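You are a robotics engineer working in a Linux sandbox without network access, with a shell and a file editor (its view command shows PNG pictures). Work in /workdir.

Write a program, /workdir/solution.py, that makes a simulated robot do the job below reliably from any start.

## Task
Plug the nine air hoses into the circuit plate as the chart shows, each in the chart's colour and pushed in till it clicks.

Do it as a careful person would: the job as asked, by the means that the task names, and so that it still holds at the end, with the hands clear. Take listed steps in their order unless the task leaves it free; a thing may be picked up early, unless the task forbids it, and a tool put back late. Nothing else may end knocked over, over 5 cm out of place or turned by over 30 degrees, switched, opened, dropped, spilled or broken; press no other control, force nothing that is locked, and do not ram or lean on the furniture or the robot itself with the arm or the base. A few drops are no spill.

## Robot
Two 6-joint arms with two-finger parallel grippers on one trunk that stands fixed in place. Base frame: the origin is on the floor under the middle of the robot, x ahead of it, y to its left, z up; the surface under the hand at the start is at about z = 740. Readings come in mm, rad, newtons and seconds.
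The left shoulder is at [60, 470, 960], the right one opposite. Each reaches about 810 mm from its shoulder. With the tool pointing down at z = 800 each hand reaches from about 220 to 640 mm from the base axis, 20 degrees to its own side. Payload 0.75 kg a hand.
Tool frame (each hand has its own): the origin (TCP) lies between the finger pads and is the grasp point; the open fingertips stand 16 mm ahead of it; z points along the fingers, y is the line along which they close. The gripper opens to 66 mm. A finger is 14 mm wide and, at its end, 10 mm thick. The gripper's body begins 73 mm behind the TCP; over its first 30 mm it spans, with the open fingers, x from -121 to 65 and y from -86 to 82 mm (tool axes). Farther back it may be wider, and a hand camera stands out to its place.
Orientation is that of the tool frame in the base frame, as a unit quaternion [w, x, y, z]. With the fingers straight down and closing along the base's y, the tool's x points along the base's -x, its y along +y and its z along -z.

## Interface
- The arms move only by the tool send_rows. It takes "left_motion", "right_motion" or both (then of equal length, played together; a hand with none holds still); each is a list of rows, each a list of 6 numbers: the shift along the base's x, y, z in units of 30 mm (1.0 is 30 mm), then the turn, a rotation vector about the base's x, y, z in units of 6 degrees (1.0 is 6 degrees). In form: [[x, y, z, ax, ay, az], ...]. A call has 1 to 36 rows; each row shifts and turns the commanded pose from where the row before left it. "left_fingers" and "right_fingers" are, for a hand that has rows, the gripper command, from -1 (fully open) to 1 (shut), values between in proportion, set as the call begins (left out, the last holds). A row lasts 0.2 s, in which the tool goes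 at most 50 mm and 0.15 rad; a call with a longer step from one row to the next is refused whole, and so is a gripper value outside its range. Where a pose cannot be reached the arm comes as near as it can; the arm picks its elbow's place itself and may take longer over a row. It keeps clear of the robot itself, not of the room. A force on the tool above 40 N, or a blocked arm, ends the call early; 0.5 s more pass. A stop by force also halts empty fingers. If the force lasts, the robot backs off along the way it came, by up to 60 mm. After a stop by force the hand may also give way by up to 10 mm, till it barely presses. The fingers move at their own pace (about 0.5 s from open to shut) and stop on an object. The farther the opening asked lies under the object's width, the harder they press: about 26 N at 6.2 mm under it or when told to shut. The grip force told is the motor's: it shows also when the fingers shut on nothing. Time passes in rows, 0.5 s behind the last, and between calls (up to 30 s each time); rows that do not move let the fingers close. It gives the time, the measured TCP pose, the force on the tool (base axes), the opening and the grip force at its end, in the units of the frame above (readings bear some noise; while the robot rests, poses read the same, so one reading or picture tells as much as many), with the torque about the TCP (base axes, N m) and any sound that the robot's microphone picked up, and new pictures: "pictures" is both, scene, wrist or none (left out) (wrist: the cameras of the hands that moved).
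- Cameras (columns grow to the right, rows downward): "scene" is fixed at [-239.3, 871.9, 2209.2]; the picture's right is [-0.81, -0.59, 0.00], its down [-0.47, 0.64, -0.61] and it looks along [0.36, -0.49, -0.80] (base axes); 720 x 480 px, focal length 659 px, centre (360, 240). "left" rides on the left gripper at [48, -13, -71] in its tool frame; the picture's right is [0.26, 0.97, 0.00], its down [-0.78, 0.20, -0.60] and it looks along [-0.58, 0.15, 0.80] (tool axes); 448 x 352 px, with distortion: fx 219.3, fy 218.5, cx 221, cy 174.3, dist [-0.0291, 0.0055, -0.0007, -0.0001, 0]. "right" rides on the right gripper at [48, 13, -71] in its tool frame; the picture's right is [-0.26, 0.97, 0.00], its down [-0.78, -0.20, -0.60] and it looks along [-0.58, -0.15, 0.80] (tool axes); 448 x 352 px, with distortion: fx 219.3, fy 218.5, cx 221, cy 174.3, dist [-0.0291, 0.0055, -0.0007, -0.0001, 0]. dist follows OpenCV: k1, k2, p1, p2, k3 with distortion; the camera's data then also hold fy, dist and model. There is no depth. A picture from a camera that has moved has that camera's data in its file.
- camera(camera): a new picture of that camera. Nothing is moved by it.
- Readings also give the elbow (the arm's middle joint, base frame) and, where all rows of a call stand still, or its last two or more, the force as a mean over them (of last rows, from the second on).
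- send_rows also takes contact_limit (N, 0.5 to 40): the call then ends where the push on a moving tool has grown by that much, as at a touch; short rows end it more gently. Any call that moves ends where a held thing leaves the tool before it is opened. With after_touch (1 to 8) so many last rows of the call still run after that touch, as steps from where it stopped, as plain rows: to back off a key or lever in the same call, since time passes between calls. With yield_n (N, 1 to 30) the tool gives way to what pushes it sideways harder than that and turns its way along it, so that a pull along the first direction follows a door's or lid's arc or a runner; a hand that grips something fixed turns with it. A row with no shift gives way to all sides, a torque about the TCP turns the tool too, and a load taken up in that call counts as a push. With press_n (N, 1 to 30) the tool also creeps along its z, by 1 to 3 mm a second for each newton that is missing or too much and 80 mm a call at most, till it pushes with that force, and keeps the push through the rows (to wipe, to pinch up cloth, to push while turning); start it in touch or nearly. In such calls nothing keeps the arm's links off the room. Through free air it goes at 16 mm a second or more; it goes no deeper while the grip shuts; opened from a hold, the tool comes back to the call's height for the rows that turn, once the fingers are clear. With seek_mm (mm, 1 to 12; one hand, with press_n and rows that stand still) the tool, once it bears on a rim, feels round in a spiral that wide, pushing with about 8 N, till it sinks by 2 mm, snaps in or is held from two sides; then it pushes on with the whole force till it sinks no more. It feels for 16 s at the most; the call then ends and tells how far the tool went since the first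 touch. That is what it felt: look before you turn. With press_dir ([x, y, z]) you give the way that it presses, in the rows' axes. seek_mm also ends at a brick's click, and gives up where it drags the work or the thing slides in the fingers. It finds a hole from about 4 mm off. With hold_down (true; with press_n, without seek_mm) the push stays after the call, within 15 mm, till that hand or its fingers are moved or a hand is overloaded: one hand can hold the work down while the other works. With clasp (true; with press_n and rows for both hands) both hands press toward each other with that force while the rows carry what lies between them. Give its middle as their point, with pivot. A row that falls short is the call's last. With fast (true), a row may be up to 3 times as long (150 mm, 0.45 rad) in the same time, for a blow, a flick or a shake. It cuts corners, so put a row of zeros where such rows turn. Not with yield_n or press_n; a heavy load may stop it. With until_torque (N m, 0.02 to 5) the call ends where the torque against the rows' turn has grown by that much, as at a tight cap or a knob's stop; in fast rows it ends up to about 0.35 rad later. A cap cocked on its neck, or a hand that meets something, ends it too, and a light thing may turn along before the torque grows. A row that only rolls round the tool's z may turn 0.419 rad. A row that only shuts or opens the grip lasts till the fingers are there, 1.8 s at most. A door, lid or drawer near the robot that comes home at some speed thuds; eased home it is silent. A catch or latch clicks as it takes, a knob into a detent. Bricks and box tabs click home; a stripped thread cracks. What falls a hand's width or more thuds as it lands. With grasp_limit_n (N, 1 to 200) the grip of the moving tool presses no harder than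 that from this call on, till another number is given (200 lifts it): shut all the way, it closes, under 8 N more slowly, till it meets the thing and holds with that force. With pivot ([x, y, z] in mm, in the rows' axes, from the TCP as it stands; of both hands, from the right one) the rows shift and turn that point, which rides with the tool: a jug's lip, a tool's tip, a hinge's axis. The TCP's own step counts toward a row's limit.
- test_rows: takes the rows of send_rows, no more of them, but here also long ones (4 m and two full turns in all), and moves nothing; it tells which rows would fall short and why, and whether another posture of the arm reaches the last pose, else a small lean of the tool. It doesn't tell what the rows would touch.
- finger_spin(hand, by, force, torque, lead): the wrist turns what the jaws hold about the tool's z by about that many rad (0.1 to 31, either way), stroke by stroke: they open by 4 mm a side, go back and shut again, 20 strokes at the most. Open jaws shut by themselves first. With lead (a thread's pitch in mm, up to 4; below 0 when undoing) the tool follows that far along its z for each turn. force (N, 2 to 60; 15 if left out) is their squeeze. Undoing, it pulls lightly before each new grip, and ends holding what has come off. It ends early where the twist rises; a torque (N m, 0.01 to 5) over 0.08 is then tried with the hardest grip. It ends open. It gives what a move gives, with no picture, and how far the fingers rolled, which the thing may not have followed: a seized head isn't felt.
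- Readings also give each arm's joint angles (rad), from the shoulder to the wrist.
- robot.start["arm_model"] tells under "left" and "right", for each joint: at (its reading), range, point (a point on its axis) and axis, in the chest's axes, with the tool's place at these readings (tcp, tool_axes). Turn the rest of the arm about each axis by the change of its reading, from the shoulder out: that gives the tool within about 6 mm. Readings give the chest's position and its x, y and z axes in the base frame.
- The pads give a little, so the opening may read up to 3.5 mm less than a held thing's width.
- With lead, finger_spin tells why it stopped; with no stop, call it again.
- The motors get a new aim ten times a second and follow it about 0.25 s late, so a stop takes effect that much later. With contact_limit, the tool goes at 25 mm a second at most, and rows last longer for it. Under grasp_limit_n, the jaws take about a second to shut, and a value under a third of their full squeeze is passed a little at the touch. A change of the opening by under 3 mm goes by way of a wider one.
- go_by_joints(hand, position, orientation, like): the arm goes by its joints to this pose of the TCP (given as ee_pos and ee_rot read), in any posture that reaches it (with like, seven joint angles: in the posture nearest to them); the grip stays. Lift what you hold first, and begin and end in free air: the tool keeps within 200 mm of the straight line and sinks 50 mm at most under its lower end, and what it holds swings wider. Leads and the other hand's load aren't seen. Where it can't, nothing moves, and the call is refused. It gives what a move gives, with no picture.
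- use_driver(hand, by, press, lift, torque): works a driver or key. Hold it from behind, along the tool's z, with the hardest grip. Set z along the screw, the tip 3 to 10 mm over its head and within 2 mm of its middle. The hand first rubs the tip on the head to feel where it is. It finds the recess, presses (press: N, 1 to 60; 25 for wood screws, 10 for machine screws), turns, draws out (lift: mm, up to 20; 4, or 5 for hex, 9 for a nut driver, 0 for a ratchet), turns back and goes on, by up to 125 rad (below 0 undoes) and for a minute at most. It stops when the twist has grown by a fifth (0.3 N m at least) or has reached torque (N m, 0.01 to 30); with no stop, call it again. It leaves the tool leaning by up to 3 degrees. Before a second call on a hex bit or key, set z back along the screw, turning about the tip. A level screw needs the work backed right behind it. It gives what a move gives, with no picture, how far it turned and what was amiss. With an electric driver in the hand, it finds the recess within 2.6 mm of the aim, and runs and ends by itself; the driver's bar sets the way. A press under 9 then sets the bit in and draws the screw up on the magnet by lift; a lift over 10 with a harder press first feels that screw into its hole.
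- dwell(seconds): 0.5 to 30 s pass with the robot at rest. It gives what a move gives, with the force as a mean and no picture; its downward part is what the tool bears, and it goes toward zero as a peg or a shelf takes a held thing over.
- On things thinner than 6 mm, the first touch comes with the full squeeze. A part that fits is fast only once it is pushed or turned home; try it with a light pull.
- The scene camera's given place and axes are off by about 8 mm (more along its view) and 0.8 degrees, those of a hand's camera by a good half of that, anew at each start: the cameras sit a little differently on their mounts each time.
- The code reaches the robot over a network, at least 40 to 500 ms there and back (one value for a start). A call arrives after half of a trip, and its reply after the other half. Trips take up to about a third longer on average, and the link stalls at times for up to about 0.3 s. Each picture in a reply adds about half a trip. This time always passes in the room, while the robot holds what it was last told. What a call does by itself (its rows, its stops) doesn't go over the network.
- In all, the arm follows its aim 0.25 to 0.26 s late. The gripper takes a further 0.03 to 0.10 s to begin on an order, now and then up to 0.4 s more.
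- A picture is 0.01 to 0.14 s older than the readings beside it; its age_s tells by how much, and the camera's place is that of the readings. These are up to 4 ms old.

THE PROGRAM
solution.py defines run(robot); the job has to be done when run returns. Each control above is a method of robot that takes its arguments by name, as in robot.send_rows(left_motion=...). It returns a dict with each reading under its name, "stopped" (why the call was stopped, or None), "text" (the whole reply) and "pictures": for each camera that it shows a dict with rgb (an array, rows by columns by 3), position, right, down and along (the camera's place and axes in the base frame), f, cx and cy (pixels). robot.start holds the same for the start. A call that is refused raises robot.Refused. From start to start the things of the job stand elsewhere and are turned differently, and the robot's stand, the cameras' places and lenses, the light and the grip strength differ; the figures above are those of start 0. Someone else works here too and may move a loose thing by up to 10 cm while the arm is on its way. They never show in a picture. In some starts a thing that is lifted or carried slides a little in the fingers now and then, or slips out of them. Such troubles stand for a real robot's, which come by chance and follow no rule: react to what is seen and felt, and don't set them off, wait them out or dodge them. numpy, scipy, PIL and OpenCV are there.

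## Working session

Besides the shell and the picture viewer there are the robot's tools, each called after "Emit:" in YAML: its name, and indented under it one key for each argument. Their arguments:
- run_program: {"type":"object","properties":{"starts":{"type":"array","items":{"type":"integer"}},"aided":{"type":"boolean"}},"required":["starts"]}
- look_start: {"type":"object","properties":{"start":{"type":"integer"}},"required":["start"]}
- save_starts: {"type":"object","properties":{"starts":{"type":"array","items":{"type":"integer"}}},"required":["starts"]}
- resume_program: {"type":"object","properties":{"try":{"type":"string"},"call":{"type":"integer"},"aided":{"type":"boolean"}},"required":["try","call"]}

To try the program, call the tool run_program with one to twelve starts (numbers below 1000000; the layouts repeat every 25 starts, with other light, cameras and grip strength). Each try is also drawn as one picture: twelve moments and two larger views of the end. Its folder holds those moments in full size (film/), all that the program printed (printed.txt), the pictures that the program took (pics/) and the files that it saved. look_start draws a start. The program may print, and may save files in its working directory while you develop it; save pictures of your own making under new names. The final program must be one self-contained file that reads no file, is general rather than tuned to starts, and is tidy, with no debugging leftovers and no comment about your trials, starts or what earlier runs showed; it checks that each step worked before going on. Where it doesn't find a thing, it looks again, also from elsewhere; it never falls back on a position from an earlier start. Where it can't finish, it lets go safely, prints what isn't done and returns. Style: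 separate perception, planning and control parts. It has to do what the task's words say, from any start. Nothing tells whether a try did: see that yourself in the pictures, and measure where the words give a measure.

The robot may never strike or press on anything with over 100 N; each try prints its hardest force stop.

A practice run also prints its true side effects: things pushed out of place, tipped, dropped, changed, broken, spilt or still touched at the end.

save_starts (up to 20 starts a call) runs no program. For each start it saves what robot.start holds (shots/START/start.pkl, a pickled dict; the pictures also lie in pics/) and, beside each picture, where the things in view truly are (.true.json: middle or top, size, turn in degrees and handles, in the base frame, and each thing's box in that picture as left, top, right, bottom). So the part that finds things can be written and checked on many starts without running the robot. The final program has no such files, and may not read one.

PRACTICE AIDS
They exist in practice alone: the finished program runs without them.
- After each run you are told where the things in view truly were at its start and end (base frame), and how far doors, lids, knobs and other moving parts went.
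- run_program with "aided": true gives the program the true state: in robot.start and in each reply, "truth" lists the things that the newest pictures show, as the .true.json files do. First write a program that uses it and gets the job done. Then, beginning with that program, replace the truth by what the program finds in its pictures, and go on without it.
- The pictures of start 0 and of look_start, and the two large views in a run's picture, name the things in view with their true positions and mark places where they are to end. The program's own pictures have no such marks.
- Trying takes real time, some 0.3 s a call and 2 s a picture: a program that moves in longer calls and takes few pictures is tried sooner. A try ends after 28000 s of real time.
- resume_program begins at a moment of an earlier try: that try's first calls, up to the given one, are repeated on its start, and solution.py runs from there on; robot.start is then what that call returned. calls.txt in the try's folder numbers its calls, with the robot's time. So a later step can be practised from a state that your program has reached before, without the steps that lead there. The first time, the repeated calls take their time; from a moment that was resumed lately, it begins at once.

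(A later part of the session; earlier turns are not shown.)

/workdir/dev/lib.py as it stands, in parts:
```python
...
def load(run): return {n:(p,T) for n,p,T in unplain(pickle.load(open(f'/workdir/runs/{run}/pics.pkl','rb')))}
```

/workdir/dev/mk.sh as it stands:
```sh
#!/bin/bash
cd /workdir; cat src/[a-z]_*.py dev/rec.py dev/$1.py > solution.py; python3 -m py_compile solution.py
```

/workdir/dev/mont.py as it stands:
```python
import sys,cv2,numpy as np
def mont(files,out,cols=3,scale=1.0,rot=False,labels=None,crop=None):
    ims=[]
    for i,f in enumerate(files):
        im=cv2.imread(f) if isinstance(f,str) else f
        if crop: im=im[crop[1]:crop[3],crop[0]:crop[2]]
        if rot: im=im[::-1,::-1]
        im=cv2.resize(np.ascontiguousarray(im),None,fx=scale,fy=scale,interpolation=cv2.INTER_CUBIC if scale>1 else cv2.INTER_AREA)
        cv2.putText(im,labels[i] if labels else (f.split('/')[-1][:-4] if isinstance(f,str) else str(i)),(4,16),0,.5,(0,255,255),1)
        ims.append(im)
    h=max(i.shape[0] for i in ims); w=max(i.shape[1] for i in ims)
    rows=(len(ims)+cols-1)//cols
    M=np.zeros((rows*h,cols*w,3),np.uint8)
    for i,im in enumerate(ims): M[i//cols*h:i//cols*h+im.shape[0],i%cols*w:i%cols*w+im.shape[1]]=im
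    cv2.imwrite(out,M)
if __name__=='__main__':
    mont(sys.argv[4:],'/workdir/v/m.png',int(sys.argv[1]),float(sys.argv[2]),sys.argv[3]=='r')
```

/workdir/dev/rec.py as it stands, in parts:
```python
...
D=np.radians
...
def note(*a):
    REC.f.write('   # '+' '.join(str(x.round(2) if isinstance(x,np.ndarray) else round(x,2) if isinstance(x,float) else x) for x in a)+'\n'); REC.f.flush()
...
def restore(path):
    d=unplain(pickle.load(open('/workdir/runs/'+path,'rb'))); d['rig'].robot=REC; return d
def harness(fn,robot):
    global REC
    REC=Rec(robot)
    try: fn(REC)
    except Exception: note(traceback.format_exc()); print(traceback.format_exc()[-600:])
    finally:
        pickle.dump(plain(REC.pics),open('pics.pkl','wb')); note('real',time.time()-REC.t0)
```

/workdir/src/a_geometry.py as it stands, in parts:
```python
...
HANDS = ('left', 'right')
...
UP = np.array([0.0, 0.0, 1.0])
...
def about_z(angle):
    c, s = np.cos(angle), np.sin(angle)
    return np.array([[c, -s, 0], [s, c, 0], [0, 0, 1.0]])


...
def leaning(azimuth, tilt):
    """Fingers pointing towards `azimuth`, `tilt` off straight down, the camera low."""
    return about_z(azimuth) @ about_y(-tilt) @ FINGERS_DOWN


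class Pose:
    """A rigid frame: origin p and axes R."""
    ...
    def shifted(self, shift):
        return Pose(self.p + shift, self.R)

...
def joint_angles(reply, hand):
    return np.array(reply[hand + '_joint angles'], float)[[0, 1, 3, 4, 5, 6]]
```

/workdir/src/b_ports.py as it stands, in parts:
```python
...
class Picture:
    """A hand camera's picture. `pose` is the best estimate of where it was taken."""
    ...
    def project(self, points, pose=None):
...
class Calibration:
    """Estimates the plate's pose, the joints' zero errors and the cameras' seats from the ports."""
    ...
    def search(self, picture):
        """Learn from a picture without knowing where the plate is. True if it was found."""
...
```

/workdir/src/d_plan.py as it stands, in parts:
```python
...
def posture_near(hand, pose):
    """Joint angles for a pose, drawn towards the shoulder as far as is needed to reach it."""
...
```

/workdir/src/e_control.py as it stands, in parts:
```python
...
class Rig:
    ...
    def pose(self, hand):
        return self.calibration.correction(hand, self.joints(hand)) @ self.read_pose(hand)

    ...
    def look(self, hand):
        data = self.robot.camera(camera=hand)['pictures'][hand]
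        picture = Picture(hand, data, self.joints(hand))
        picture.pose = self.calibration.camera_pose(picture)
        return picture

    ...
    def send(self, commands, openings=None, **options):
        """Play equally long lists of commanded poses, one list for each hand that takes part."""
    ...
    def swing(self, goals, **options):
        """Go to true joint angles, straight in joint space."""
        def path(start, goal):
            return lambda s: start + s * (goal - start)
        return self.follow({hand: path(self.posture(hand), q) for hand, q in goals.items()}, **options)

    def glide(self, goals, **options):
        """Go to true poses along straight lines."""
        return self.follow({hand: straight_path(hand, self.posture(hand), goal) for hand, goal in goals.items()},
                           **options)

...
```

```bash
cd /workdir; grep -v camera runs/012_start0/log.txt | sed -E 's/send_rows t=[0-9.]+ //; s/p=\[[^]]*\] //' | cut -c1-330 | awk '/^[0-9]/{printf "%s", prev?prev"\n":""; prev=$0; next}{print prev" "$0; prev=""}' | head -150
```

```text
3 left n=9 F=[-4.1, 4.1, 2.0] w=12.5 right n=9 p=[373.3, -11.6, 849.2] F=[1.3, 1.2, 2.0] w=12.5       # ===== left p (0, 0) [ 0.77  0.39  2.1  -1.29 -0.48  0.8 ]
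4 left n=5 F=[-3.1, 3.8, 2.9] w=12.5       # held [-2.   1.   7.4] [ 0.76 -0.01  0.65] q0.88 ang 49.4 tip [15.5  0.8 22.3] port True [-0.07 -0.19 -0.05] tip [-0.62  2.9  10.33]
6 left n=2 F=[0.0, 1.8, -3.8] w=12.5       # 8 tip [-0.51  0.94  7.07]
7 left n=3 F=[-2.2, 3.0, 2.5] w=12.5       # 5 tip [0.87 0.33 6.57]
8 left n=2 F=[-0.6, -0.4, 1.9] w=12.5       # 2.5 tip [1.36 0.2  2.92]
9 left n=2 F=[-3.3, 3.1, 3.4] w=12.5 {'fast': False}      # -1 tip [ 0.44 -0.42 -1.54]
10 left n=2 F=[-3.8, 4.5, 5.4] w=12.4 {'fast': False}      # -4 tip [ 1.55  0.39 -2.31]
11 left n=2 F=[-6.3, 8.1, 9.3] w=12.4 {'fast': False}      # -5 tip [ 1.49  0.61 -3.22]
13 left n=6 F=[3.2, -1.4, -5.1] w=12.4       # up [ 2.28  1.4  26.27]
    # ===== left p (1.5, 0) [ 0.78  0.4   2.08 -1.36 -0.44  0.86]
14 left n=4 F=[-1.7, 0.9, 2.1] w=12.4       # held [-1.8  0.7  7.7] [ 0.75 -0.01  0.66] q0.83 ang 48.8 tip [15.5  0.6 22.8] port True [ 0.09 -0.26 -0.21] tip [ 1.63 -0.33 11.01]
16 left n=2 F=[-2.7, 3.8, 2.9] w=12.4       # 8 tip [2.18 0.36 8.24]
17 left n=2 F=[-1.1, 2.3, 2.0] w=12.4       # 5 tip [2.49 0.95 7.03]
18 left n=2 F=[-3.9, 3.6, 2.1] w=12.4       # 2.5 tip [ 1.47 -0.45  1.35]
19 left n=2 F=[-2.9, 3.5, 1.8] w=12.4 {'fast': False}      # -1 tip [ 1.76  0.04 -0.57]
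20 left n=2 F=[-5.4, 7.4, 6.4] w=12.4 {'fast': False}      # -4 tip [ 1.85  0.3  -2.73]
21 left n=2 F=[-8.2, 12.0, 11.6] w=12.4 {'fast': False}      # -5 tip [ 2.02  0.45 -3.34]
23 left n=6 F=[1.6, -0.8, -5.3] w=12.4       # up [ 1.8  -0.22 25.23]
    # ===== left p (0, 1.5) [ 0.78  0.4   2.07 -1.41 -0.44  0.92]
24 left n=4 F=[-0.3, -1.0, 2.1] w=12.4       # held [-1.3  1.   7.5] [ 0.74 -0.    0.68] q0.88 ang 47.4 tip [15.6  0.9 23.1] port True [ 0.11  0.14 -0.46] tip [ 1.65  0.77 12.12]
26 left n=2 F=[-3.2, 3.6, 2.3] w=12.4       # 8 tip [-0.87  0.76  6.46]
27 left n=2 F=[-3.3, 4.6, 2.4] w=12.4       # 5 tip [0.04 1.18 4.51]
28 left n=2 F=[-3.7, 3.4, 3.1] w=12.4       # 2.5 tip [0.29 1.33 2.39]
29 left n=2 F=[-4.4, 3.3, 3.0] w=12.4 {'fast': False}      # -1 tip [ 0.17  1.15 -0.83]
30 left n=2 F=[-4.4, 3.9, 4.9] w=12.1 {'fast': False}      # -4 tip [ 1.42  0.54 -2.29]
31 left n=2 F=[-6.5, 7.7, 9.0] w=12.0 {'fast': False}      # -5 tip [ 1.78  0.64 -4.19]
33 left n=6 F=[2.0, -1.0, -4.2] w=12.0       # up [ 1.45  0.25 25.23]
    # ===== left p (-2, 0) [ 0.79  0.4   2.06 -1.49 -0.43  1.  ]
34 left n=4 F=[0.7, -1.0, 1.8] w=12.0       # held [-1.8  1.   7.5] [ 0.73 -0.02  0.69] q0.90 ang 46.7 tip [14.9  0.6 23.3] port True [ 0.19 -0.38 -0.31] tip [-1.07 -1.01 12.22]
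36 left n=2 F=[1.2, 0.1, 2.1] w=12.0       # 8 tip [-2.77 -0.47  6.82]
37 left n=2 F=[-2.2, 4.2, 1.9] w=12.0       # 5 tip [-1.92 -0.21  4.46]
38 left n=2 F=[-4.2, 3.5, 2.9] w=12.0       # 2.5 tip [-1.55 -0.29  3.21]
39 left n=2 F=[-3.0, 2.6, 2.6] w=12.0 {'fast': False}      # -1 tip [-1.18  0.2   0.18]
40 left n=2 F=[-3.1, 2.9, 3.8] w=12.0 {'fast': False}      # -4 tip [ 1.35  0.28 -1.52]
41 left n=2 F=[-6.6, 7.8, 8.3] w=12.0 {'fast': False}      # -5 tip [ 1.37  0.38 -4.17]
43 left n=6 F=[1.1, 0.0, -4.3] w=12.0       # up [ 1.96  0.38 25.39]
    # ===== left p (0, -2.5) [ 0.8   0.4   2.05 -1.49 -0.4   1.  ]
44 left n=4 F=[0.3, -0.3, 3.2] w=12.0       # held [-1.9  1.2  8.1] [ 0.76 -0.02  0.65] q0.88 ang 49.3 tip [15.6  0.8 23.1] port True [ 0.19 -0.28 -0.26] tip [-1.3  -1.47 11.39]
46 left n=2 F=[1.3, -0.9, 1.3] w=12.0       # 8 tip [ 0.33 -2.6   9.11]
47 left n=2 F=[0.8, -1.2, 2.5] w=12.0       # 5 tip [-0.45 -2.59  4.56]
48 left n=2 F=[-0.5, 0.7, 1.7] w=12.0       # 2.5 tip [ 0.05 -3.19  2.46]
49 left n=2 F=[-3.0, 3.2, 2.8] w=12.0 {'fast': False}      # -1 tip [-0.47 -4.23 -0.79]
50 left n=2 F=[-4.4, 4.9, 5.3] w=12.0 {'fast': False}      # -4 tip [ 1.81 -2.29 -1.38]
51 left n=2 F=[-6.2, 8.6, 10.2] w=12.0 {'fast': False}      # -5 tip [ 2.85 -0.37 -2.37]
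53 left n=6 F=[1.8, -0.5, -5.0] w=12.5       # up [ 3.11  0.58 27.12]
    # ===== left p (2.5, 0) [ 0.79  0.4   2.08 -1.35 -0.44  0.86]
54 left n=4 F=[1.1, -1.0, 2.1] w=12.5       # held [-2.8  1.   7.1] [ 0.75 -0.01  0.66] q0.83 ang 48.7 tip [14.5  0.7 22.3] port True [ 0.06 -0.31 -0.34] tip [ 2.82  0.16 13.38]
56 left n=2 F=[-3.0, 3.7, 1.1] w=12.5       # 8 tip [ 1.2  -0.9   7.41]
57 left n=2 F=[-2.7, 4.8, 2.8] w=12.5       # 5 tip [ 2.38 -0.26  5.31]
58 left n=2 F=[-3.7, 3.5, 2.6] w=12.5       # 2.5 tip [2.85 0.57 1.96]
59 left n=2 F=[-7.2, 10.0, 7.3] w=12.4 {'fast': False}      # -1 tip [ 2.87  0.46 -0.67]
60 left n=2 F=[-7.6, 10.8, 9.6] w=12.4 {'fast': False}      # -4 tip [ 3.21  0.5  -2.57]
61 left n=2 F=[-8.3, 9.9, 8.9] w=12.4 {'fast': False}      # -5 tip [ 3.39  0.15 -4.55]
63 left n=6 F=[3.0, -1.4, -4.8] w=12.4       # up [ 3.4   0.15 25.9 ]
    # ===== left s (2.5, 0) [ 0.79  0.41  2.06 -1.41 -0.43  0.91]
64 left n=4 F=[1.5, -0.9, 2.2] w=12.4       # held [-3.   1.3  7.2] [ 0.77 -0.01  0.64] q0.90 ang 50.6 tip [14.8  1.2 21.8] port True [ 0.27 -0.1  -0.35] tip [ 3.16  0.69 11.59]
66 left n=2 F=[0.3, -0.3, 2.7] w=12.4       # 8 tip [ 2.32 -0.22  8.18]
67 left n=2 F=[0.1, -0.5, 1.9] w=12.4       # 5 tip [ 1.91 -0.34  4.27]
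68 left n=2 F=[1.0, -1.1, 1.7] w=12.4       # 2.5 tip [2.05 0.5  2.64]
69 left n=3 F=[0.2, 0.0, 0.0] w=12.4 {'press_n': 5, 'seek_mm': 5, 'press_dir': [0, 0, -1]} stopped in row 3 (left hand): it sank and bears again, or is held from two sides; the commanded pose is now the measured one {'the left tool went since the first touch': [0.0, 0.1, -5.1], 'heard': 'snap', 'stopped in row 3 (left hand)': 'i    # tip [ 2.94  0.3  -8.92] t: 201.5
 left_ee_pos: [340.9, 69.9, 807.8]
 left_ee_rot: [0.334, 0.598, 0.678, -0.267]
 left_ft_force: [0.2, 0.0, 0.0]
 left_mean force: [-1.6, 0.92, 7.19]
 left_moment: [-0.02, 0.03, -0.01]
 left_width: 12.4
 left_grip_force: 25.5
 left_joint angles: [0.773, 0.517, 0.0, 2.08, -1.138, -0.52, 0.606]
 left_elbow: [203.7, 331.6, 1191.0]
 right_ee_pos: [372.3, -14.5, 843.3]
 right_ee_rot: [0.477, -0.464, 0.694,
71 left n=6 F=[5.1, -3.9, -4.2] w=12.4   {'heard': 'pop'}    # up [ 5.98  2.19 29.52]
    # ===== left s (0, 3) [ 0.77  0.42  2.08 -1.26 -0.5   0.74]
72 left n=4 F=[0.8, -0.2, 2.8] w=12.4       # held [-2.9  0.9  7.3] [0.77 0.   0.64] q0.98 ang 50.0 tip [14.8  0.9 22.1] port True [ 0.19  0.12 -0.46] tip [ 3.34  4.35 20.81]
74 left n=3 F=[-3.7, 3.6, 3.0] w=12.4       # 8 tip [-0.37  4.13  7.24]
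75 left n=2 F=[-3.3, 3.3, 1.8] w=12.4       # 5 tip [0.61 3.39 6.26]
76 left n=2 F=[-3.0, 2.3, 2.1] w=12.4       # 2.5 tip [0.39 3.53 3.14]
77 left n=3 F=[-1.4, 1.4, -1.3] w=12.4 {'press_n': 5, 'seek_mm': 5, 'press_dir': [0, 0, -1]} stopped in row 3 (left hand): it sank and bears again, or is held from two sides; the commanded pose is now the measured one {'the left tool went since the first touch': [-8.1, 12.3, -11.1], 'stopped in row 3 (left hand)': 'it sank and b    # tip [-11.78  -1.49 -11.97] t: 222.3
 left_ee_pos: [336.1, 84.4, 804.7]
 left_ee_rot: [0.336, 0.596, 0.681, -0.261]
 left_ft_force: [-1.4, 1.4, -1.3]
 left_mean force: [-0.27, 0.39, 7.51]
 left_moment: [-0.06, 0.05, 0.0]
 left_width: 12.4
 left_grip_force: 25.8
 left_joint angles: [0.759, 0.499, 0.0, 2.14, -1.077, -0.532, 0.525]
 left_elbow: [204.3, 335.9, 1195.4]
 right_ee_pos: [372.2, -14.6, 843.0]
 right_ee_rot: [0.477, -0.464, 0.69
79 left n=6 F=[5.2, -4.2, -5.3] w=12.4       # up [-8.97  0.86 24.72]
    # ===== left s (-3, -2) [ 0.76  0.4   2.14 -1.2  -0.5   0.67]
80 left n=4 F=[-3.2, 4.2, 2.0] w=12.4       # held [-2.7  0.9  6. ] [ 0.72 -0.    0.69] q0.85 ang 46.0 tip [13.8  0.8 22. ] port True [-0.03 -0.25 -0.18] tip [-0.4   0.89 15.94]
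82 left n=2 F=[-3.4, 3.1, 1.4] w=12.4       # 8 tip [-1.6  -0.2   8.81]
83 left n=2 F=[-3.3, 4.0, 1.9] w=12.4       # 5 tip [-2.18 -1.95  5.39]
84 left n=2 F=[-3.5, 2.9, 3.0] w=12.4       # 2.5 tip [-2.81 -2.22  3.04]
85 left n=3 F=[1.0, -1.3, -0.5] w=12.4 {'press_n': 5, 'seek_mm': 5, 'press_dir': [0, 0, -1]} stopped in row 3 (left hand): it sank and bears again, or is held from two sides; the commanded pose is now the measured one {'the left tool went since the first touch': [3.0, -4.0, -8.2], 'heard': 'snap', 'stopped in row 3 (left hand)':    # tip [ 2.93  0.16 -8.65] t: 243.8
 left_ee_pos: [341.0, 68.9, 808.2]
 left_ee_rot: [0.314, 0.608, 0.687, -0.245]
 left_ft_force: [1.0, -1.3, -0.5]
 left_mean force: [-2.07, 1.07, 7.41]
 left_moment: [-0.08, 0.0, -0.04]
 left_width: 12.4
 left_grip_force: 26.0
 left_joint angles: [0.792, 0.499, 0.0, 2.056, -1.271, -0.442, 0.745]
 left_elbow: [196.8, 328.8, 1192.9]
 right_ee_pos: [372.2, -14.6, 842.9]
 right_ee_rot: [0.477, -0.464, 0.
87 left n=6 F=[1.5, 0.2, -4.8] w=12.4   {'heard': 'pop'}    # up [ 3.44 -0.12 23.21]
    # ===== right p (0, 0) [ 0.9   0.58  2.01  2.81  0.63 -3.02]
88 right n=4 F=[-2.5, -4.0, 4.0] w=12.5       # held [-1.7 -0.5  4.9] [0.95 0.04 0.32] q0.71 ang 71.4 tip [20.1  0.3 12.3] port False [-0.27  0.47 -0.01] tip [-2.29 -1.09 11.6 ]
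90 right n=3 F=[0.9, 1.4, 2.0] w=12.5       # 8 tip [-0.56  0.41  8.05]
91 right n=2 F=[-4.6, -3.9, 5.5] w=12.5       # 5 tip [ 0.07 -0.03  3.19]
92 right n=2 F=[-1.9, -3.1, 3.1] w=12.5       # 2.5 tip [0.24 0.04 2.78]
93 right n=2 F=[-3.6, -3.7, 4.6] w=12.5 {'fast': False}      # -1 tip [ 0.14 -0.14 -0.44]
94 right n=2 F=[-4.5, -5.6, 8.1] w=12.5 {'fast': False}      # -4 tip [ 2.01 -0.65 -0.5 ]
95 right n=2 F=[-4.3, -4.8, 8.8] w=12.5 {'fast': False}      # -5 tip [ 5.36 -1.24 -0.6 ]
97 right n=6 F=[4.8, 4.3, -7.3] w=12.5       # up [ 5.34 -2.04 26.36]
    # ===== right p (1.5, 0) [ 0.89  0.64  1.99  2.81  0.76 -3.04]
98 right n=4 F=[-1.2, 0.3, 2.9] w=12.5       # held [-1.7 -0.8  5.1] [0.93 0.04 0.36] q0.77 ang 68.9 tip [19.8 -0.  13.4] port False [0. 0. 0.] tip [ 3.57  3.07 11.78]
100 right n=3 F=[-0.9, -1.4, -5.3] w=12.5       # 8 tip [ 0.17 -0.15  3.57]
101 right n=2 F=[-2.0, -0.5, -4.2] w=12.5       # 5 tip [ 2.51 -1.75  7.65]
102 right n=4 F=[-3.8, -3.4, 3.6] w=12.5       # 2.5 tip [ 1.9  -0.02  4.43]
103 right n=2 F=[-4.0, -5.1, 4.5] w=12.5 {'fast': False}      # -1 tip [ 1.39 -0.11 -0.49]
104 right n=2 F=[-4.1, -6.4, 6.2] w=12.5 {'fast': False}      # -4 tip [ 2.38 -0.25 -0.55]
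105 right n=2 F=[-4.7, -6.9, 10.5] w=12.5 {'fast': False}      # -5 tip [ 4.11 -0.91 -0.68]
107 right n=6 F=[4.1, 5.6, -7.0] w=12.5       # up [ 3.97 -1.49 28.32]
    # ===== right p (0, 1.5) [ 0.9   0.61  2.    2.81  0.7  -3.03]
108 right n=4 F=[1.0, 0.1, 2.5] w=12.5       # held [-1.8 -0.5  5.1] [0.94 0.02 0.34] q0.69 ang 69.8 tip [19.8 -0.  13. ] port False [0. 0. 0.] tip [-1.05  0.24 10.1 ]
110 right n=2 F=[-3.6, -2.9, 3.4] w=12.5       # 8 tip [-0.99  1.83  7.43]
111 right n=2 F=[-2.6, -5.1, 3.5] w=12.5       # 5 tip [-0.47  2.1   4.77]
112 right n=2 F=[-2.8, -4.1, 3.7] w=12.5       # 2.5 tip [0.6  1.45 2.38]
113 right n=2 F=[-3.7, -3.4, 4.2] w=12.5 {'fast': False}      # -1 tip [ 0.86  1.64 -0.13]
114 right n=2 F=[-4.5, -5.5, 6.9] w=12.5 {'fast': False}      # -4 tip [ 2.13  1.73 -0.58]
115 right n=2 F=[-4.6, -5.6, 9.5] w=12.5 {'fast': False}      # -5 tip [ 4.31  1.36 -0.3 ]
117 right n=6 F=[3.3, 5.0, -5.6] w=12.5       # up [ 4.6   0.58 28.29]
    # ===== right p (-2, 0) [ 0.9   0.62  2.    2.8   0.72 -3.01]
118 right n=4 F=[1.3, 1.6, 2.7] w=12.5       # held [-1.9 -1.   5.2] [0.94 0.03 0.35] q0.75 ang 69.3 tip [19.6 -0.3 13.3] port False [0. 0. 0.] tip [-1.24 -0.17 12.6 ]
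120 right n=2 F=[-3.7, -4.1, 3.8] w=12.5       # 8 tip [-2.51  1.42  6.05]
121 right n=2 F=[-3.2, -4.4, 3.4] w=12.5       # 5 tip [-2.81  1.27  4.74]
122 right n=2 F=[-4.1, -3.6, 4.7] w=12.5       # 2.5 tip [-1.47  0.17  2.46]
123 right n=2 F=[-7.8, -10.4, 7.3] w=12.5 {'fast': False}      # -1 tip [-1.84 -0.01 -0.05]
124 right n=2 F=[-9.6, -11.9, 10.4] w=12.5 {'fast': False}      # -4 tip [-1.7  -0.21 -1.  ]
125 right n=2 F=[-9.3, -13.1, 12.9] w=12.5 {'fast': False}      # -5 tip [-0.12 -0.36 -3.2 ]
127 right n=6 F=[4.1, 4.7, -6.6] w=12.5       # up [-0.85  0.44 25.71]
    # ===== right p (0, -2.5) [ 0.89  0.61  2.01  2.79  0.72 -3.01]
128 right n=4 F=[-3.1, -5.1, 3.9] w=12.5       # held [-2.1 -0.8  5.1] [0.94 0.03 0.34] q0.67 ang 70.1 tip [19.5 -0.1 13. ] port False [0. 0. 0.] tip [-0.57 -1.02 12.94]
130 right n=2 F=[-3.1, -3.3, 4.5] w=12.5       # 8 tip [ 0.32 -2.69  8.  ]
131 right n=2 F=[-3.3, -3.5, 4.0] w=12.5       # 5 tip [ 0.23 -3.01  5.61]
132 right n=2 F=[-2.7, -4.3, 3.8] w=12.5       # 2.5 tip [ 0.02 -3.31  2.49]
133 right n=2 F=[-3.4, -4.0, 5.6] w=12.5 {'fast': False}      # -1 tip [ 1.56 -3.42  0.11]
```

```bash
cd /workdir; export OMP_NUM_THREADS=1 OPENBLAS_NUM_THREADS=1; ls shots/3 shots/3/pics; python3 - <<'E'
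import pickle
d=pickle.load(open('dev/D.pkl','rb')); print(type(d), (list(d.items())[:2] if isinstance(d,dict) else d[:2]).__repr__()[:600])
E
cat > dev/t15.py <<'E'
exec(open('/workdir/dev/lib.py').read())
out={}
for s in range(25):
    o=pickle.load(open(f'/workdir/shots/{s}/start.pkl','rb')); cal=Calibration(); r=[]
    for h in HANDS:
        p=Picture(h,o['pictures'][h],joint_angles(o,h)); r.append(cal.search(p))
    print(s,r,cal.values[:3].round(),np.degrees(cal.values[3]).round(1),o['left_ee_pos'],o['right_ee_pos'],o['chest position'])
    if any(r): out[s]=cal.values[:4]
E
python3 dev/t15.py
```

```text
shots/3:
pics
start.pkl

shots/3/pics:
000_left.json
000_left.png
000_left.true.json
000_right.json
000_right.png
000_right.true.json
000_scene.json
000_scene.png
000_scene.true.json
<class 'list'> [{'s': 0, 'h': 'left', 'i': 0, 'q': array([0.956, 0.518, 1.136, 0.002, 1.504, 0.951]), 'qc': array([0.956, 0.518, 1.136, 0.002, 1.504, 0.951]), 'R': array([[-0.999942  ,  0.00406968, -0.00997122],
       [ 0.00392969,  0.99989401,  0.01401891],
       [ 0.01002722,  0.01397891, -0.99985201]]), 'tcp': array([346.2,  64.9, 965.8]), 'x': array([-0.006116  , -0.00770806,  0.04967121,  0.44173113, -1.42257314,
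       -4.64251128]), 'sd': array([0.00191932, 0.00228232, 0.00054336, 0.39072641, 0.3558084 ,
       0.35430782]), 'org': array([362.42358541, -67.06281016, 790.        ])}, {'s': 0, 'h': 'l
0 [True, False] [358. -67. 793.] -2.7 [346.2, 64.9, 965.8] [410.6, -272.5, 1042.5] [-0.2, 0.1, 959.8]
1 [True, True] [356. -67. 792.] 1.1 [274.4, 91.5, 1075.1] [312.8, -164.1, 1045.8] [-0.0, 0.0, 960.1]
2 [True, True] [355. -62. 792.] 0.2 [344.9, 71.1, 966.0] [320.2, -149.5, 1050.9] [0.0, -0.1, 960.0]
3 [True, True] [362. -71. 793.] 1.9 [341.4, 88.8, 1012.2] [314.3, -161.6, 1072.5] [-0.0, -0.1, 960.1]
4 [False, True] [ 419. -129.  793.] -2.3 [281.3, 64.9, 1051.2] [365.5, -277.7, 1043.8] [0.1, 0.1, 960.0]
5 [True, True] [363. -67. 792.] -0.9 [336.6, 104.9, 1009.4] [372.8, -187.1, 1004.9] [-0.2, 0.0, 959.9]
6 [True, True] [365. -71. 792.] -1.2 [276.8, 83.3, 1063.2] [306.0, -175.8, 1062.3] [0.1, 0.0, 960.0]
7 [False, True] [ 417. -127.  792.] -1.1 [281.4, 64.0, 1047.8] [381.2, -278.4, 1061.6] [-0.1, 0.2, 960.0]
8 [False, True] [ 456. -117.  792.] 1.3 [279.2, 73.2, 1084.8] [402.1, -290.3, 1034.2] [0.0, -0.0, 960.0]
9 [True, False] [400. -79. 792.] -1.4 [385.6, 155.7, 966.9] [340.7, -241.1, 1096.9] [-0.0, -0.0, 960.0]
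10 [False, True] [ 405. -114.  792.] 0.3 [372.1, 651.2, 957.7] [444.0, -313.8, 1036.2] [0.1, -0.1, 960.0]
11 [True, True] [360. -65. 793.] 1.3 [276.7, 83.7, 1072.7] [396.1, -247.8, 1037.9] [0.1, -0.1, 960.1]
12 [True, True] [356. -73. 792.] 0.2 [323.8, 141.0, 998.5] [406.5, -249.0, 1022.3] [-0.0, -0.2, 959.9]
13 [True, True] [ 418. -115.  793.] 0.8 [344.3, 75.2, 1020.9] [305.7, -175.8, 1072.5] [-0.1, -0.1, 960.1]
14 [True, True] [417. -66. 793.] 0.3 [337.2, 102.8, 1008.9] [318.6, -151.9, 1029.2] [0.1, 0.2, 960.0]
15 [True, True] [371. -68. 792.] 1.1 [343.1, 81.2, 966.1] [366.1, -200.2, 1024.9] [-0.1, 0.1, 960.1]
16 [True, True] [361. -73. 793.] -0.4 [334.7, 112.3, 1032.2] [373.7, -185.3, 1021.5] [0.1, -0.1, 960.1]
17 [True, False] [418. -70. 793.] 3.0 [337.0, 104.8, 1032.1] [461.0, -302.3, 994.8] [0.0, -0.1, 959.9]
18 [False, False] [400. -80. 792.] 0.0 [332.3, 118.2, 1019.6] [315.4, -157.8, 1064.6] [0.1, -0.1, 960.1]
19 [True, False] [410. -66. 793.] 1.0 [345.0, 71.5, 995.1] [308.0, -173.3, 1094.1] [-0.3, 0.0, 960.1]
20 [True, True] [ 409. -122.  792.] 1.0 [344.5, 75.5, 1017.6] [348.6, -292.9, 1039.7] [-0.0, 0.0, 960.0]
21 [True, True] [364. -70. 793.] -0.5 [340.3, 90.7, 966.4] [314.5, -160.0, 1041.6] [-0.1, 0.1, 959.9]
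22 [True, True] [362. -69. 792.] -0.6 [272.2, 96.8, 1072.9] [363.8, -204.4, 1018.8] [0.1, 0.0, 960.0]
23 [False, False] [400. -80. 792.] 0.0 [270.5, 101.5, 1065.3] [425.1, -283.4, 993.5] [0.0, 0.1, 960.1]
24 [True, True] [ 418. -118.  792.] 0.8 [347.4, 57.6, 965.8] [351.3, -225.2, 1042.4] [0.2, 0.0, 960.0]
```

```bash
cd /workdir; grep CHECKPOINT runs/010_start0/log.txt; cat > dev/x5.py <<'E'
def go(robot):
    d=restore('010_start0/cp_survey.pkl'); rig=d['rig']; h='left'
    def touch(name,p,R,opening,start):
        T=Pose([p[0],p[1],740+start+45],R)
        rig.swing({h:posture_near(h,T)},openings={h:opening},speed=120)
        rig.glide({h:rig.pose(h).shifted(-UP*35)},speed=60)
        o=rig.send({h:[rig.command[h].shifted(-UP*4*(k+1)) for k in range(22)]},contact_limit=6)
        T=rig.pose(h); note(name,'opening',opening,'z',T.p[2]-740,'down in tool',-T.R[2],T.p[:2],bool(o['stopped']))
        rig.glide({h:T.shifted(UP*70)},speed=80)
    for t in (0,45,55,65,75):
        touch(f'tilt{t}',(590 if t else 450,415),leaning(0,D(t)),13,55)
    for r in (45,-45,65):
      for op in (13,66)[:1+(r==45)]:
        touch(f'roll{r}',(430,415),leaning(0,D(abs(r)))@about_z(D(90)*np.sign(r)),op,70)
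    touch('back',(480,415),leaning(0,D(55))@about_z(D(170)),13,70)
    # look at the left hand with the right camera
    rig.swing({h:posture_near(h,Pose([400,60,930],leaning(D(-90),D(50))))},openings={h:13})
    for p,az,t in (((330,-130,1000),65,90),((250,0,980),30,90)):
        rig.swing({'right':posture_near('right',Pose(p,leaning(D(az),D(t-45))))}); rig.look('right')
def run(robot): harness(go,robot)
E
dev/mk.sh x5
```

```text
   # CHECKPOINT survey 24
   # CHECKPOINT picked 34
   # CHECKPOINT hover 66
   # CHECKPOINT aimleft 78
   # CHECKPOINT aimright 99
```

Emit:
resume_program:
  try: "010_start0"
  call: 24

```text
start 0: the program ran to its end; ended at 179 s after 45 calls; force stops 0; side effects: none; picture: runs/013_start0/film.png
truly, at the start (base frame, mm): air hose middle [443.0, 358.0, 743.0]; hose plug middle [298.0, 351.0, 747.0], turned -87.0 degrees; hose plug middle [588.0, 365.0, 747.0], turned -87.0 degrees; air hose middle [397.0, 312.0, 743.0]; hose plug middle [252.0, 307.0, 747.0], turned -88.0 degrees; hose plug middle [542.0, 316.0, 747.0], turned -88.0 degrees; air hose middle [457.0, 256.0, 743.0]; hose plug middle [315.0, 284.0, 747.0], turned -101.0 degrees; hose plug middle [600.0, 228.0, 747.0], turned -101.0 degrees; air hose middle [395.0, 214.0, 743.0]; hose plug middle [275.0, 211.0, 747.0], turned -89.0 degrees; hose plug middle [515.0, 217.0, 747.0], turned -89.0 degrees; air hose middle [395.0, 175.0, 743.0]; hose plug middle [274.0, 176.0, 747.0], turned -90.0 degrees; hose plug middle [515.0, 175.0, 747.0], turned -90.0 degrees; air hose middle [363.0, -332.0, 743.0]
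truly, at the end (base frame, mm): air hose middle [443.0, 358.0, 743.0]; hose plug middle [298.0, 351.0, 747.0], turned -87.0 degrees; hose plug middle [588.0, 365.0, 747.0], turned -87.0 degrees; air hose middle [397.0, 312.0, 743.0]; hose plug middle [252.0, 307.0, 747.0], turned -88.0 degrees; hose plug middle [542.0, 316.0, 747.0], turned -88.0 degrees; air hose middle [457.0, 256.0, 743.0]; hose plug middle [315.0, 284.0, 747.0], turned -101.0 degrees; hose plug middle [600.0, 228.0, 747.0], turned -101.0 degrees; air hose middle [395.0, 214.0, 743.0]; hose plug middle [275.0, 211.0, 747.0], turned -89.0 degrees; hose plug middle [515.0, 217.0, 747.0], turned -89.0 degrees; air hose middle [395.0, 175.0, 743.0]; hose plug middle [274.0, 176.0, 747.0], turned -90.0 degrees; hose plug middle [515.0, 175.0, 747.0], turned -90.0 degrees; hose plug middle [483.0, -328.0, 747.0], turned -88.0 degrees
```

```bash
cd /workdir; grep "#" runs/013_start0/log.txt | cut -c1-200; grep stopped runs/013_start0/log.txt | cut -c1-130
```

```text
   # tilt0 opening 13 z 15.6 down in tool [-0.01 -0.    1.  ] [448.52 414.08] True
   # tilt45 opening 13 z 15.78 down in tool [ 0.7  -0.01  0.71] [584.85 416.7 ] True
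   # tilt55 opening 13 z 13.93 down in tool [0.82 0.   0.57] [600.2  411.42] True
   # tilt65 opening 13 z 24.8 down in tool [0.92 0.01 0.4 ] [594.34 414.36] True
   # tilt75 opening 13 z 39.71 down in tool [0.96 0.   0.26] [592.04 411.56] True
   # roll45 opening 13 z 21.92 down in tool [ 0.01 -0.69  0.73] [422.51 419.08] True
   # roll45 opening 66 z 40.62 down in tool [-0.   -0.7   0.72] [426.72 417.26] True
   # roll-45 opening 13 z 22.3 down in tool [0.01 0.65 0.76] [423.65 417.32] True
   # roll65 opening 13 z 31.22 down in tool [-0.   -0.88  0.48] [426.27 415.31] True
   # back opening 13 z 29.31 down in tool [-0.76 -0.17  0.63] [470.37 414.31] True
   # real 112.41
3 send_rows t=67.3 left n=22 p=[444.1, 416.7, 756.4] F=[2.0, -0.7, 0.9] w=12.7 {'contact_limit': 6} stopped in row 15 (left hand):
7 send_rows t=78.2 left n=22 p=[584.1, 420.5, 757.8] F=[-1.7, -0.5, 3.3] w=12.7 {'contact_limit': 6} stopped in row 15 (left hand)
11 send_rows t=89.7 left n=22 p=[597.1, 414.5, 753.0] F=[-2.7, 0.2, 1.9] w=12.7 {'contact_limit': 6} stopped in row 18 (left hand)
15 send_rows t=98.1 left n=22 p=[591.7, 417.5, 763.8] F=[-7.9, 1.5, 7.3] w=12.6 {'contact_limit': 6} stopped in row 14 (left hand)
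19 send_rows t=105.7 left n=22 p=[589.8, 414.7, 778.6] F=[-7.2, 0.6, 6.9] w=12.6 {'contact_limit': 6} stopped in row 10 (left hand
23 send_rows t=117.5 left n=22 p=[418.5, 421.6, 761.2] F=[-5.7, 1.2, 5.3] w=12.3 {'contact_limit': 6} stopped in row 17 (left hand
27 send_rows t=125.2 left n=22 p=[422.7, 419.7, 779.7] F=[-5.1, -0.3, 5.1] w=65.1 {'contact_limit': 6} stopped in row 10 (left han
31 send_rows t=139.3 left n=22 p=[419.6, 419.7, 761.6] F=[-5.3, 0.2, 3.8] w=12.8 {'contact_limit': 6} stopped in row 15 (left hand
35 send_rows t=152.8 left n=22 p=[423.2, 418.1, 770.5] F=[-4.0, 2.4, 7.7] w=13.2 {'contact_limit': 6} stopped in row 13 (left hand
39 send_rows t=164.5 left n=22 p=[469.3, 417.2, 771.6] F=[-2.7, 1.4, 6.4] w=13.2 {'contact_limit': 6} stopped in row 12 (left hand
```

```bash
cd /workdir; export OMP_NUM_THREADS=1 OPENBLAS_NUM_THREADS=1; cat > dev/t16.py <<'E'
exec(open('/workdir/dev/lib.py').read())
import json
out={}
for s in range(25):
    o=pickle.load(open(f'/workdir/shots/{s}/start.pkl','rb')); cal=Calibration(); r=[]
    for h in HANDS: r.append(cal.search(Picture(h,o['pictures'][h],joint_angles(o,h))))
    things={}
    for c in ('scene','left','right'):
        J=json.load(open(f'/workdir/shots/{s}/pics/000_{c}.true.json'))
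        for t in (J if isinstance(J,list) else J['things'] if 'things' in J else J.values()):
            if s==0 and not things: print(t)
            things[str(t.get('middle'))+str(t.get('name',t.get('what')))]=t
    pl=sorted([t['middle'][:2] for k,t in things.items() if 'plug' in k],key=lambda p:p[1])
    out[s]=(cal.values[:4] if any(r) else None,pl)
    c=cal.values[:2]; pl=np.array(pl)-c
    print(s,any(r),c.round(),len(pl),'near x',pl[pl[:,0]<40][:,0].min().round(),pl[pl[:,0]<40][:,0].max().round(),'far',pl[:,0].max().round(),'y+',pl[pl[:,1]>0][:,1].min().round(),pl[:,1].max().round(),'y-',pl[pl[:,1]<0][:,1].round())
pickle.dump(out,open('dev/layouts.pkl','wb'))
E
python3 dev/t16.py
```

```text
{'name': 'air hose', 'centre': [443.0, 358.0, 743.0], 'corners': [[319.0, 352.0, 747.0], [568.0, 364.0, 747.0], [568.0, 364.0, 747.0], [319.0, 352.0, 747.0]], 'top_z': 747.0, 'box': [226, 311, 302, 360]}Traceback (most recent call last):
  File "/workdir/dev/t16.py", line 13, in <module>
    pl=sorted([t['middle'][:2] for k,t in things.items() if 'plug' in k],key=lambda p:p[1])
               ~^^^^^^^^^^
KeyError: 'middle'
```

```bash
cd /workdir; export OMP_NUM_THREADS=1 OPENBLAS_NUM_THREADS=1; sed -i "s/'middle'/'centre'/g; s/if s==0 and not things: print(t)/pass/" dev/t16.py; python3 dev/t16.py
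```

```text
0 True [358. -67.] 10 near x -106.0 -43.0 far 242.0 y+ 242.0 432.0 y- []
1 True [356. -67.] 10 near x -121.0 19.0 far 309.0 y+ 260.0 477.0 y- []
2 True [355. -62.] 10 near x -96.0 -8.0 far 282.0 y+ 229.0 373.0 y- []
3 True [362. -71.] 10 near x -123.0 -59.0 far 296.0 y+ 241.0 496.0 y- []
4 True [ 419. -129.] 10 near x -106.0 27.0 far 295.0 y+ 253.0 490.0 y- []
5 True [363. -67.] 10 near x -89.0 -15.0 far 274.0 y+ 236.0 463.0 y- []
6 True [365. -71.] 10 near x -131.0 -1.0 far 272.0 y+ 257.0 414.0 y- []
7 True [ 417. -127.] 10 near x -129.0 -35.0 far 254.0 y+ 262.0 471.0 y- []
8 True [ 456. -117.] 10 near x -116.0 -54.0 far 236.0 y+ 254.0 445.0 y- []
9 True [400. -79.] 10 near x -87.0 2.0 far 292.0 y+ 266.0 490.0 y- []
10 True [ 405. -114.] 10 near x -98.0 10.0 far 297.0 y+ 237.0 411.0 y- []
11 True [360. -65.] 10 near x -128.0 2.0 far 320.0 y+ 245.0 474.0 y- []
12 True [356. -73.] 10 near x -123.0 32.0 far 314.0 y+ 249.0 471.0 y- []
13 True [ 418. -115.] 10 near x -135.0 1.0 far 290.0 y+ 234.0 508.0 y- []
14 True [417. -66.] 10 near x -132.0 -10.0 far 277.0 y+ 241.0 426.0 y- []
15 True [371. -68.] 10 near x -100.0 23.0 far 258.0 y+ 250.0 494.0 y- []
16 True [361. -73.] 10 near x -101.0 31.0 far 311.0 y+ 246.0 460.0 y- []
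17 True [418. -70.] 10 near x -135.0 -16.0 far 273.0 y+ 256.0 479.0 y- []
18 False [400. -80.] 10 near x -55.0 5.0 far 326.0 y+ 248.0 510.0 y- []
19 True [410. -66.] 10 near x -130.0 16.0 far 304.0 y+ 248.0 451.0 y- []
20 True [ 409. -122.] 10 near x -127.0 -33.0 far 311.0 y+ 237.0 447.0 y- []
21 True [364. -70.] 10 near x -131.0 23.0 far 258.0 y+ 247.0 414.0 y- []
22 True [362. -69.] 10 near x -128.0 9.0 far 297.0 y+ 236.0 453.0 y- []
23 False [400. -80.] 10 near x -155.0 -55.0 far 234.0 y+ 241.0 454.0 y- []
24 True [ 418. -118.] 10 near x -110.0 12.0 far 294.0 y+ 230.0 489.0 y- []
```

```bash
cd /workdir; export OMP_NUM_THREADS=1 OPENBLAS_NUM_THREADS=1; cat > dev/t17.py <<'E'
exec(open('/workdir/dev/lib.py').read())
ims=[]
for s in (1,4,7,8,10,12,13,16,18,20,23,24):
    o=pickle.load(open(f'/workdir/shots/{s}/start.pkl','rb')); d=o['pictures']['scene']
    p=Picture('left',d,None)
    X,Y=np.meshgrid(np.arange(850,100,-2.),np.arange(560,-800,-2.),indexing='ij')
    uv=p.project(np.stack([X,Y,X*0+745],-1)).astype(np.float32)
    im=cv2.remap(p.rgb[...,::-1].copy(),uv[...,0],uv[...,1],cv2.INTER_CUBIC)
    for y in range(400,-800,-200): cv2.putText(im,str(y),(int((560-y)/2)-10,370),0,.35,(255,255,255)); cv2.line(im,(int((560-y)/2),355),(int((560-y)/2),360),(255,255,255))
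    for x in range(200,900,200): cv2.putText(im,'-'+str(x),(0,int((850-x)/2)+3),0,.35,(255,255,255))
    ims.append(im)
mont(ims,'v/m.png',3,.85,False,[str(s) for s in (1,4,7,8,10,12,13,16,18,20,23,24)])
E
python3 dev/t17.py
```

```text
(no output)
```

View /workdir/v/m.png

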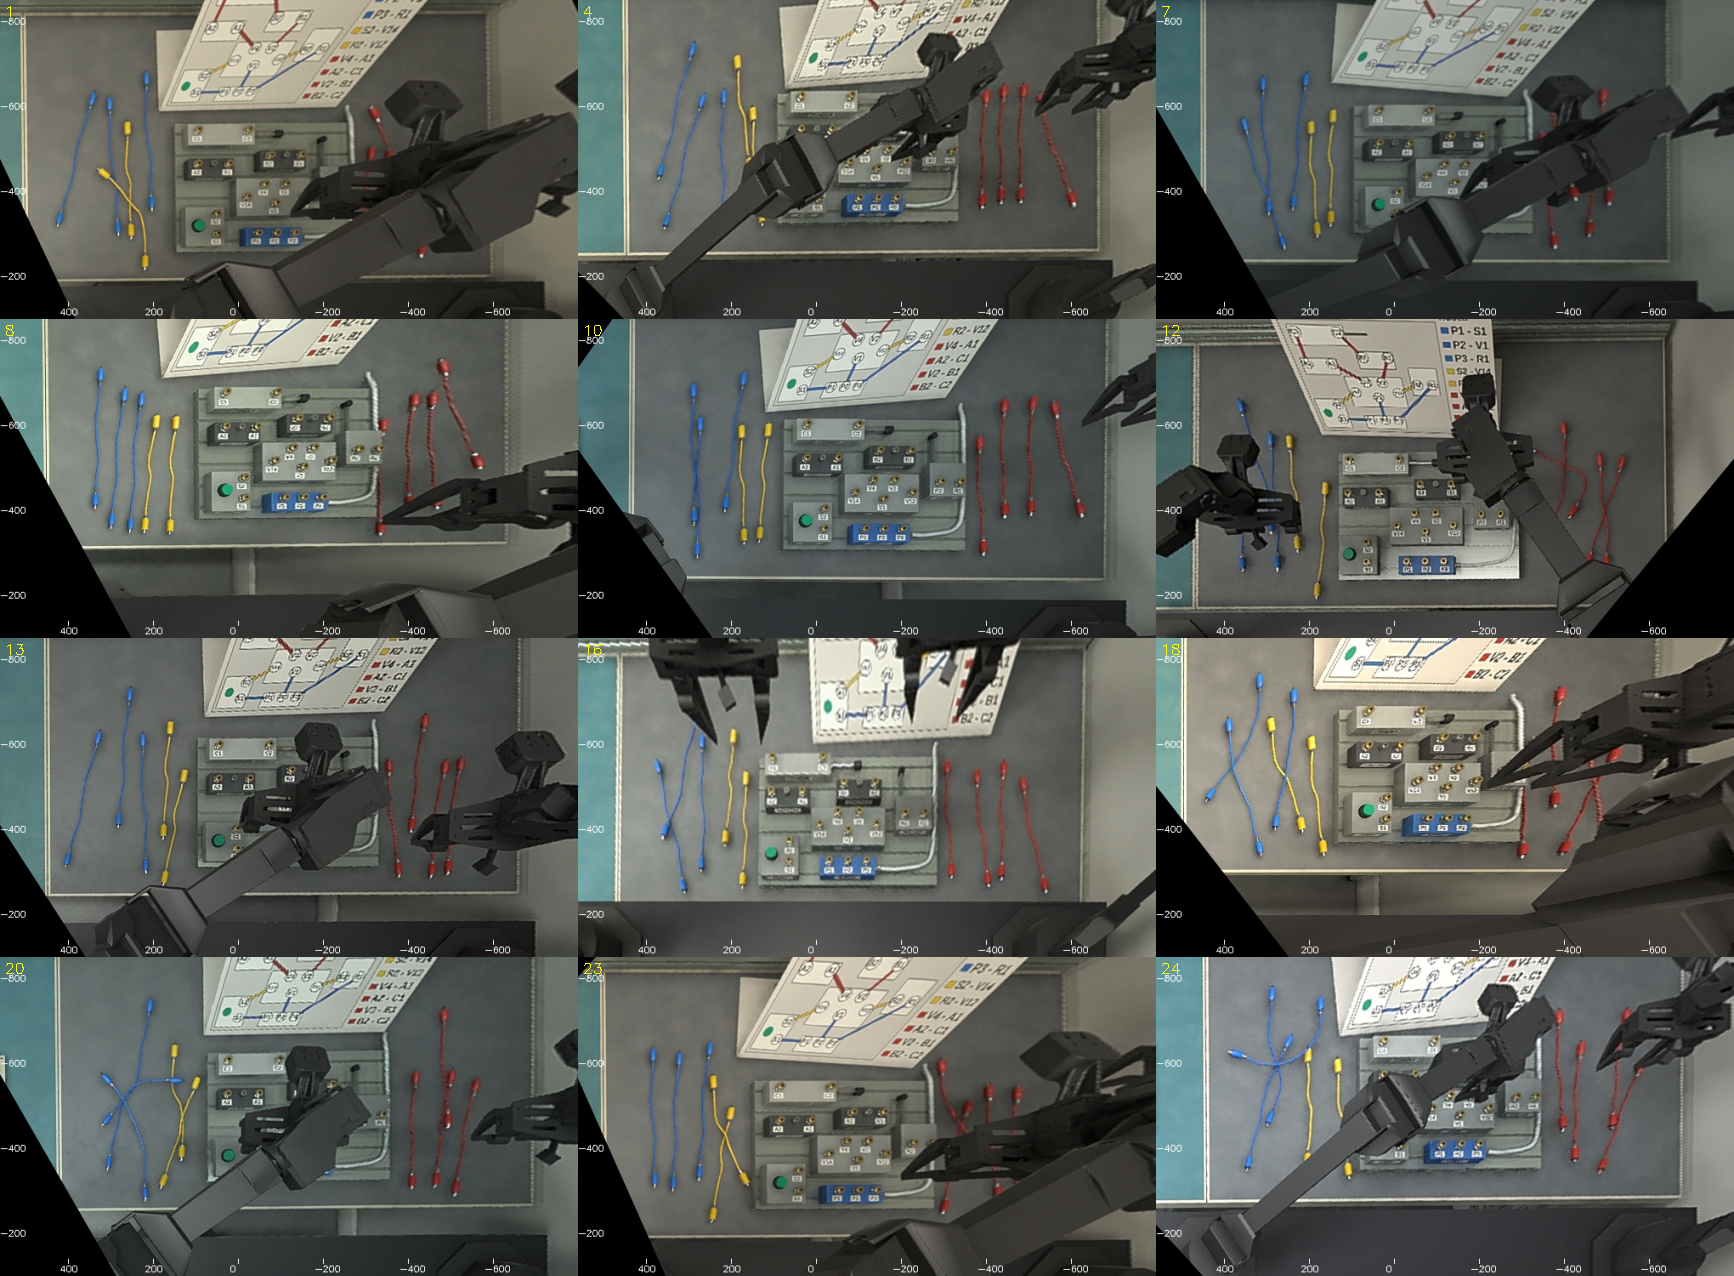

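```bash
cd /workdir; export OMP_NUM_THREADS=1 OPENBLAS_NUM_THREADS=1; cat > dev/t17.py <<'E'
exec(open('/workdir/dev/lib.py').read())
ims=[]
for s in range(25):
    o=pickle.load(open(f'/workdir/shots/{s}/start.pkl','rb')); d=o['pictures']['scene']
    p=Picture('left',d,None)
    X,Y=np.meshgrid(np.arange(850,150,-2.),np.arange(-280,-760,-2.),indexing='ij')
    uv=p.project(np.stack([X,Y,X*0+745],-1)).astype(np.float32)
    im=cv2.remap(p.rgb[...,::-1].copy(),uv[...,0],uv[...,1],cv2.INTER_CUBIC); im=np.clip(im*(110/im.mean()),0,255).astype(np.uint8)
    for y in range(-300,-760,-100): cv2.putText(im,str(-y),(int((-280-y)/2)-10,345),0,.35,(255,255,0)); cv2.line(im,(int((-280-y)/2),325),(int((-280-y)/2),335),(255,255,0))
    ims.append(im)
mont(ims,'v/m.png',7,1,False)
E
python3 dev/t17.py
```

```text
(no output)
```

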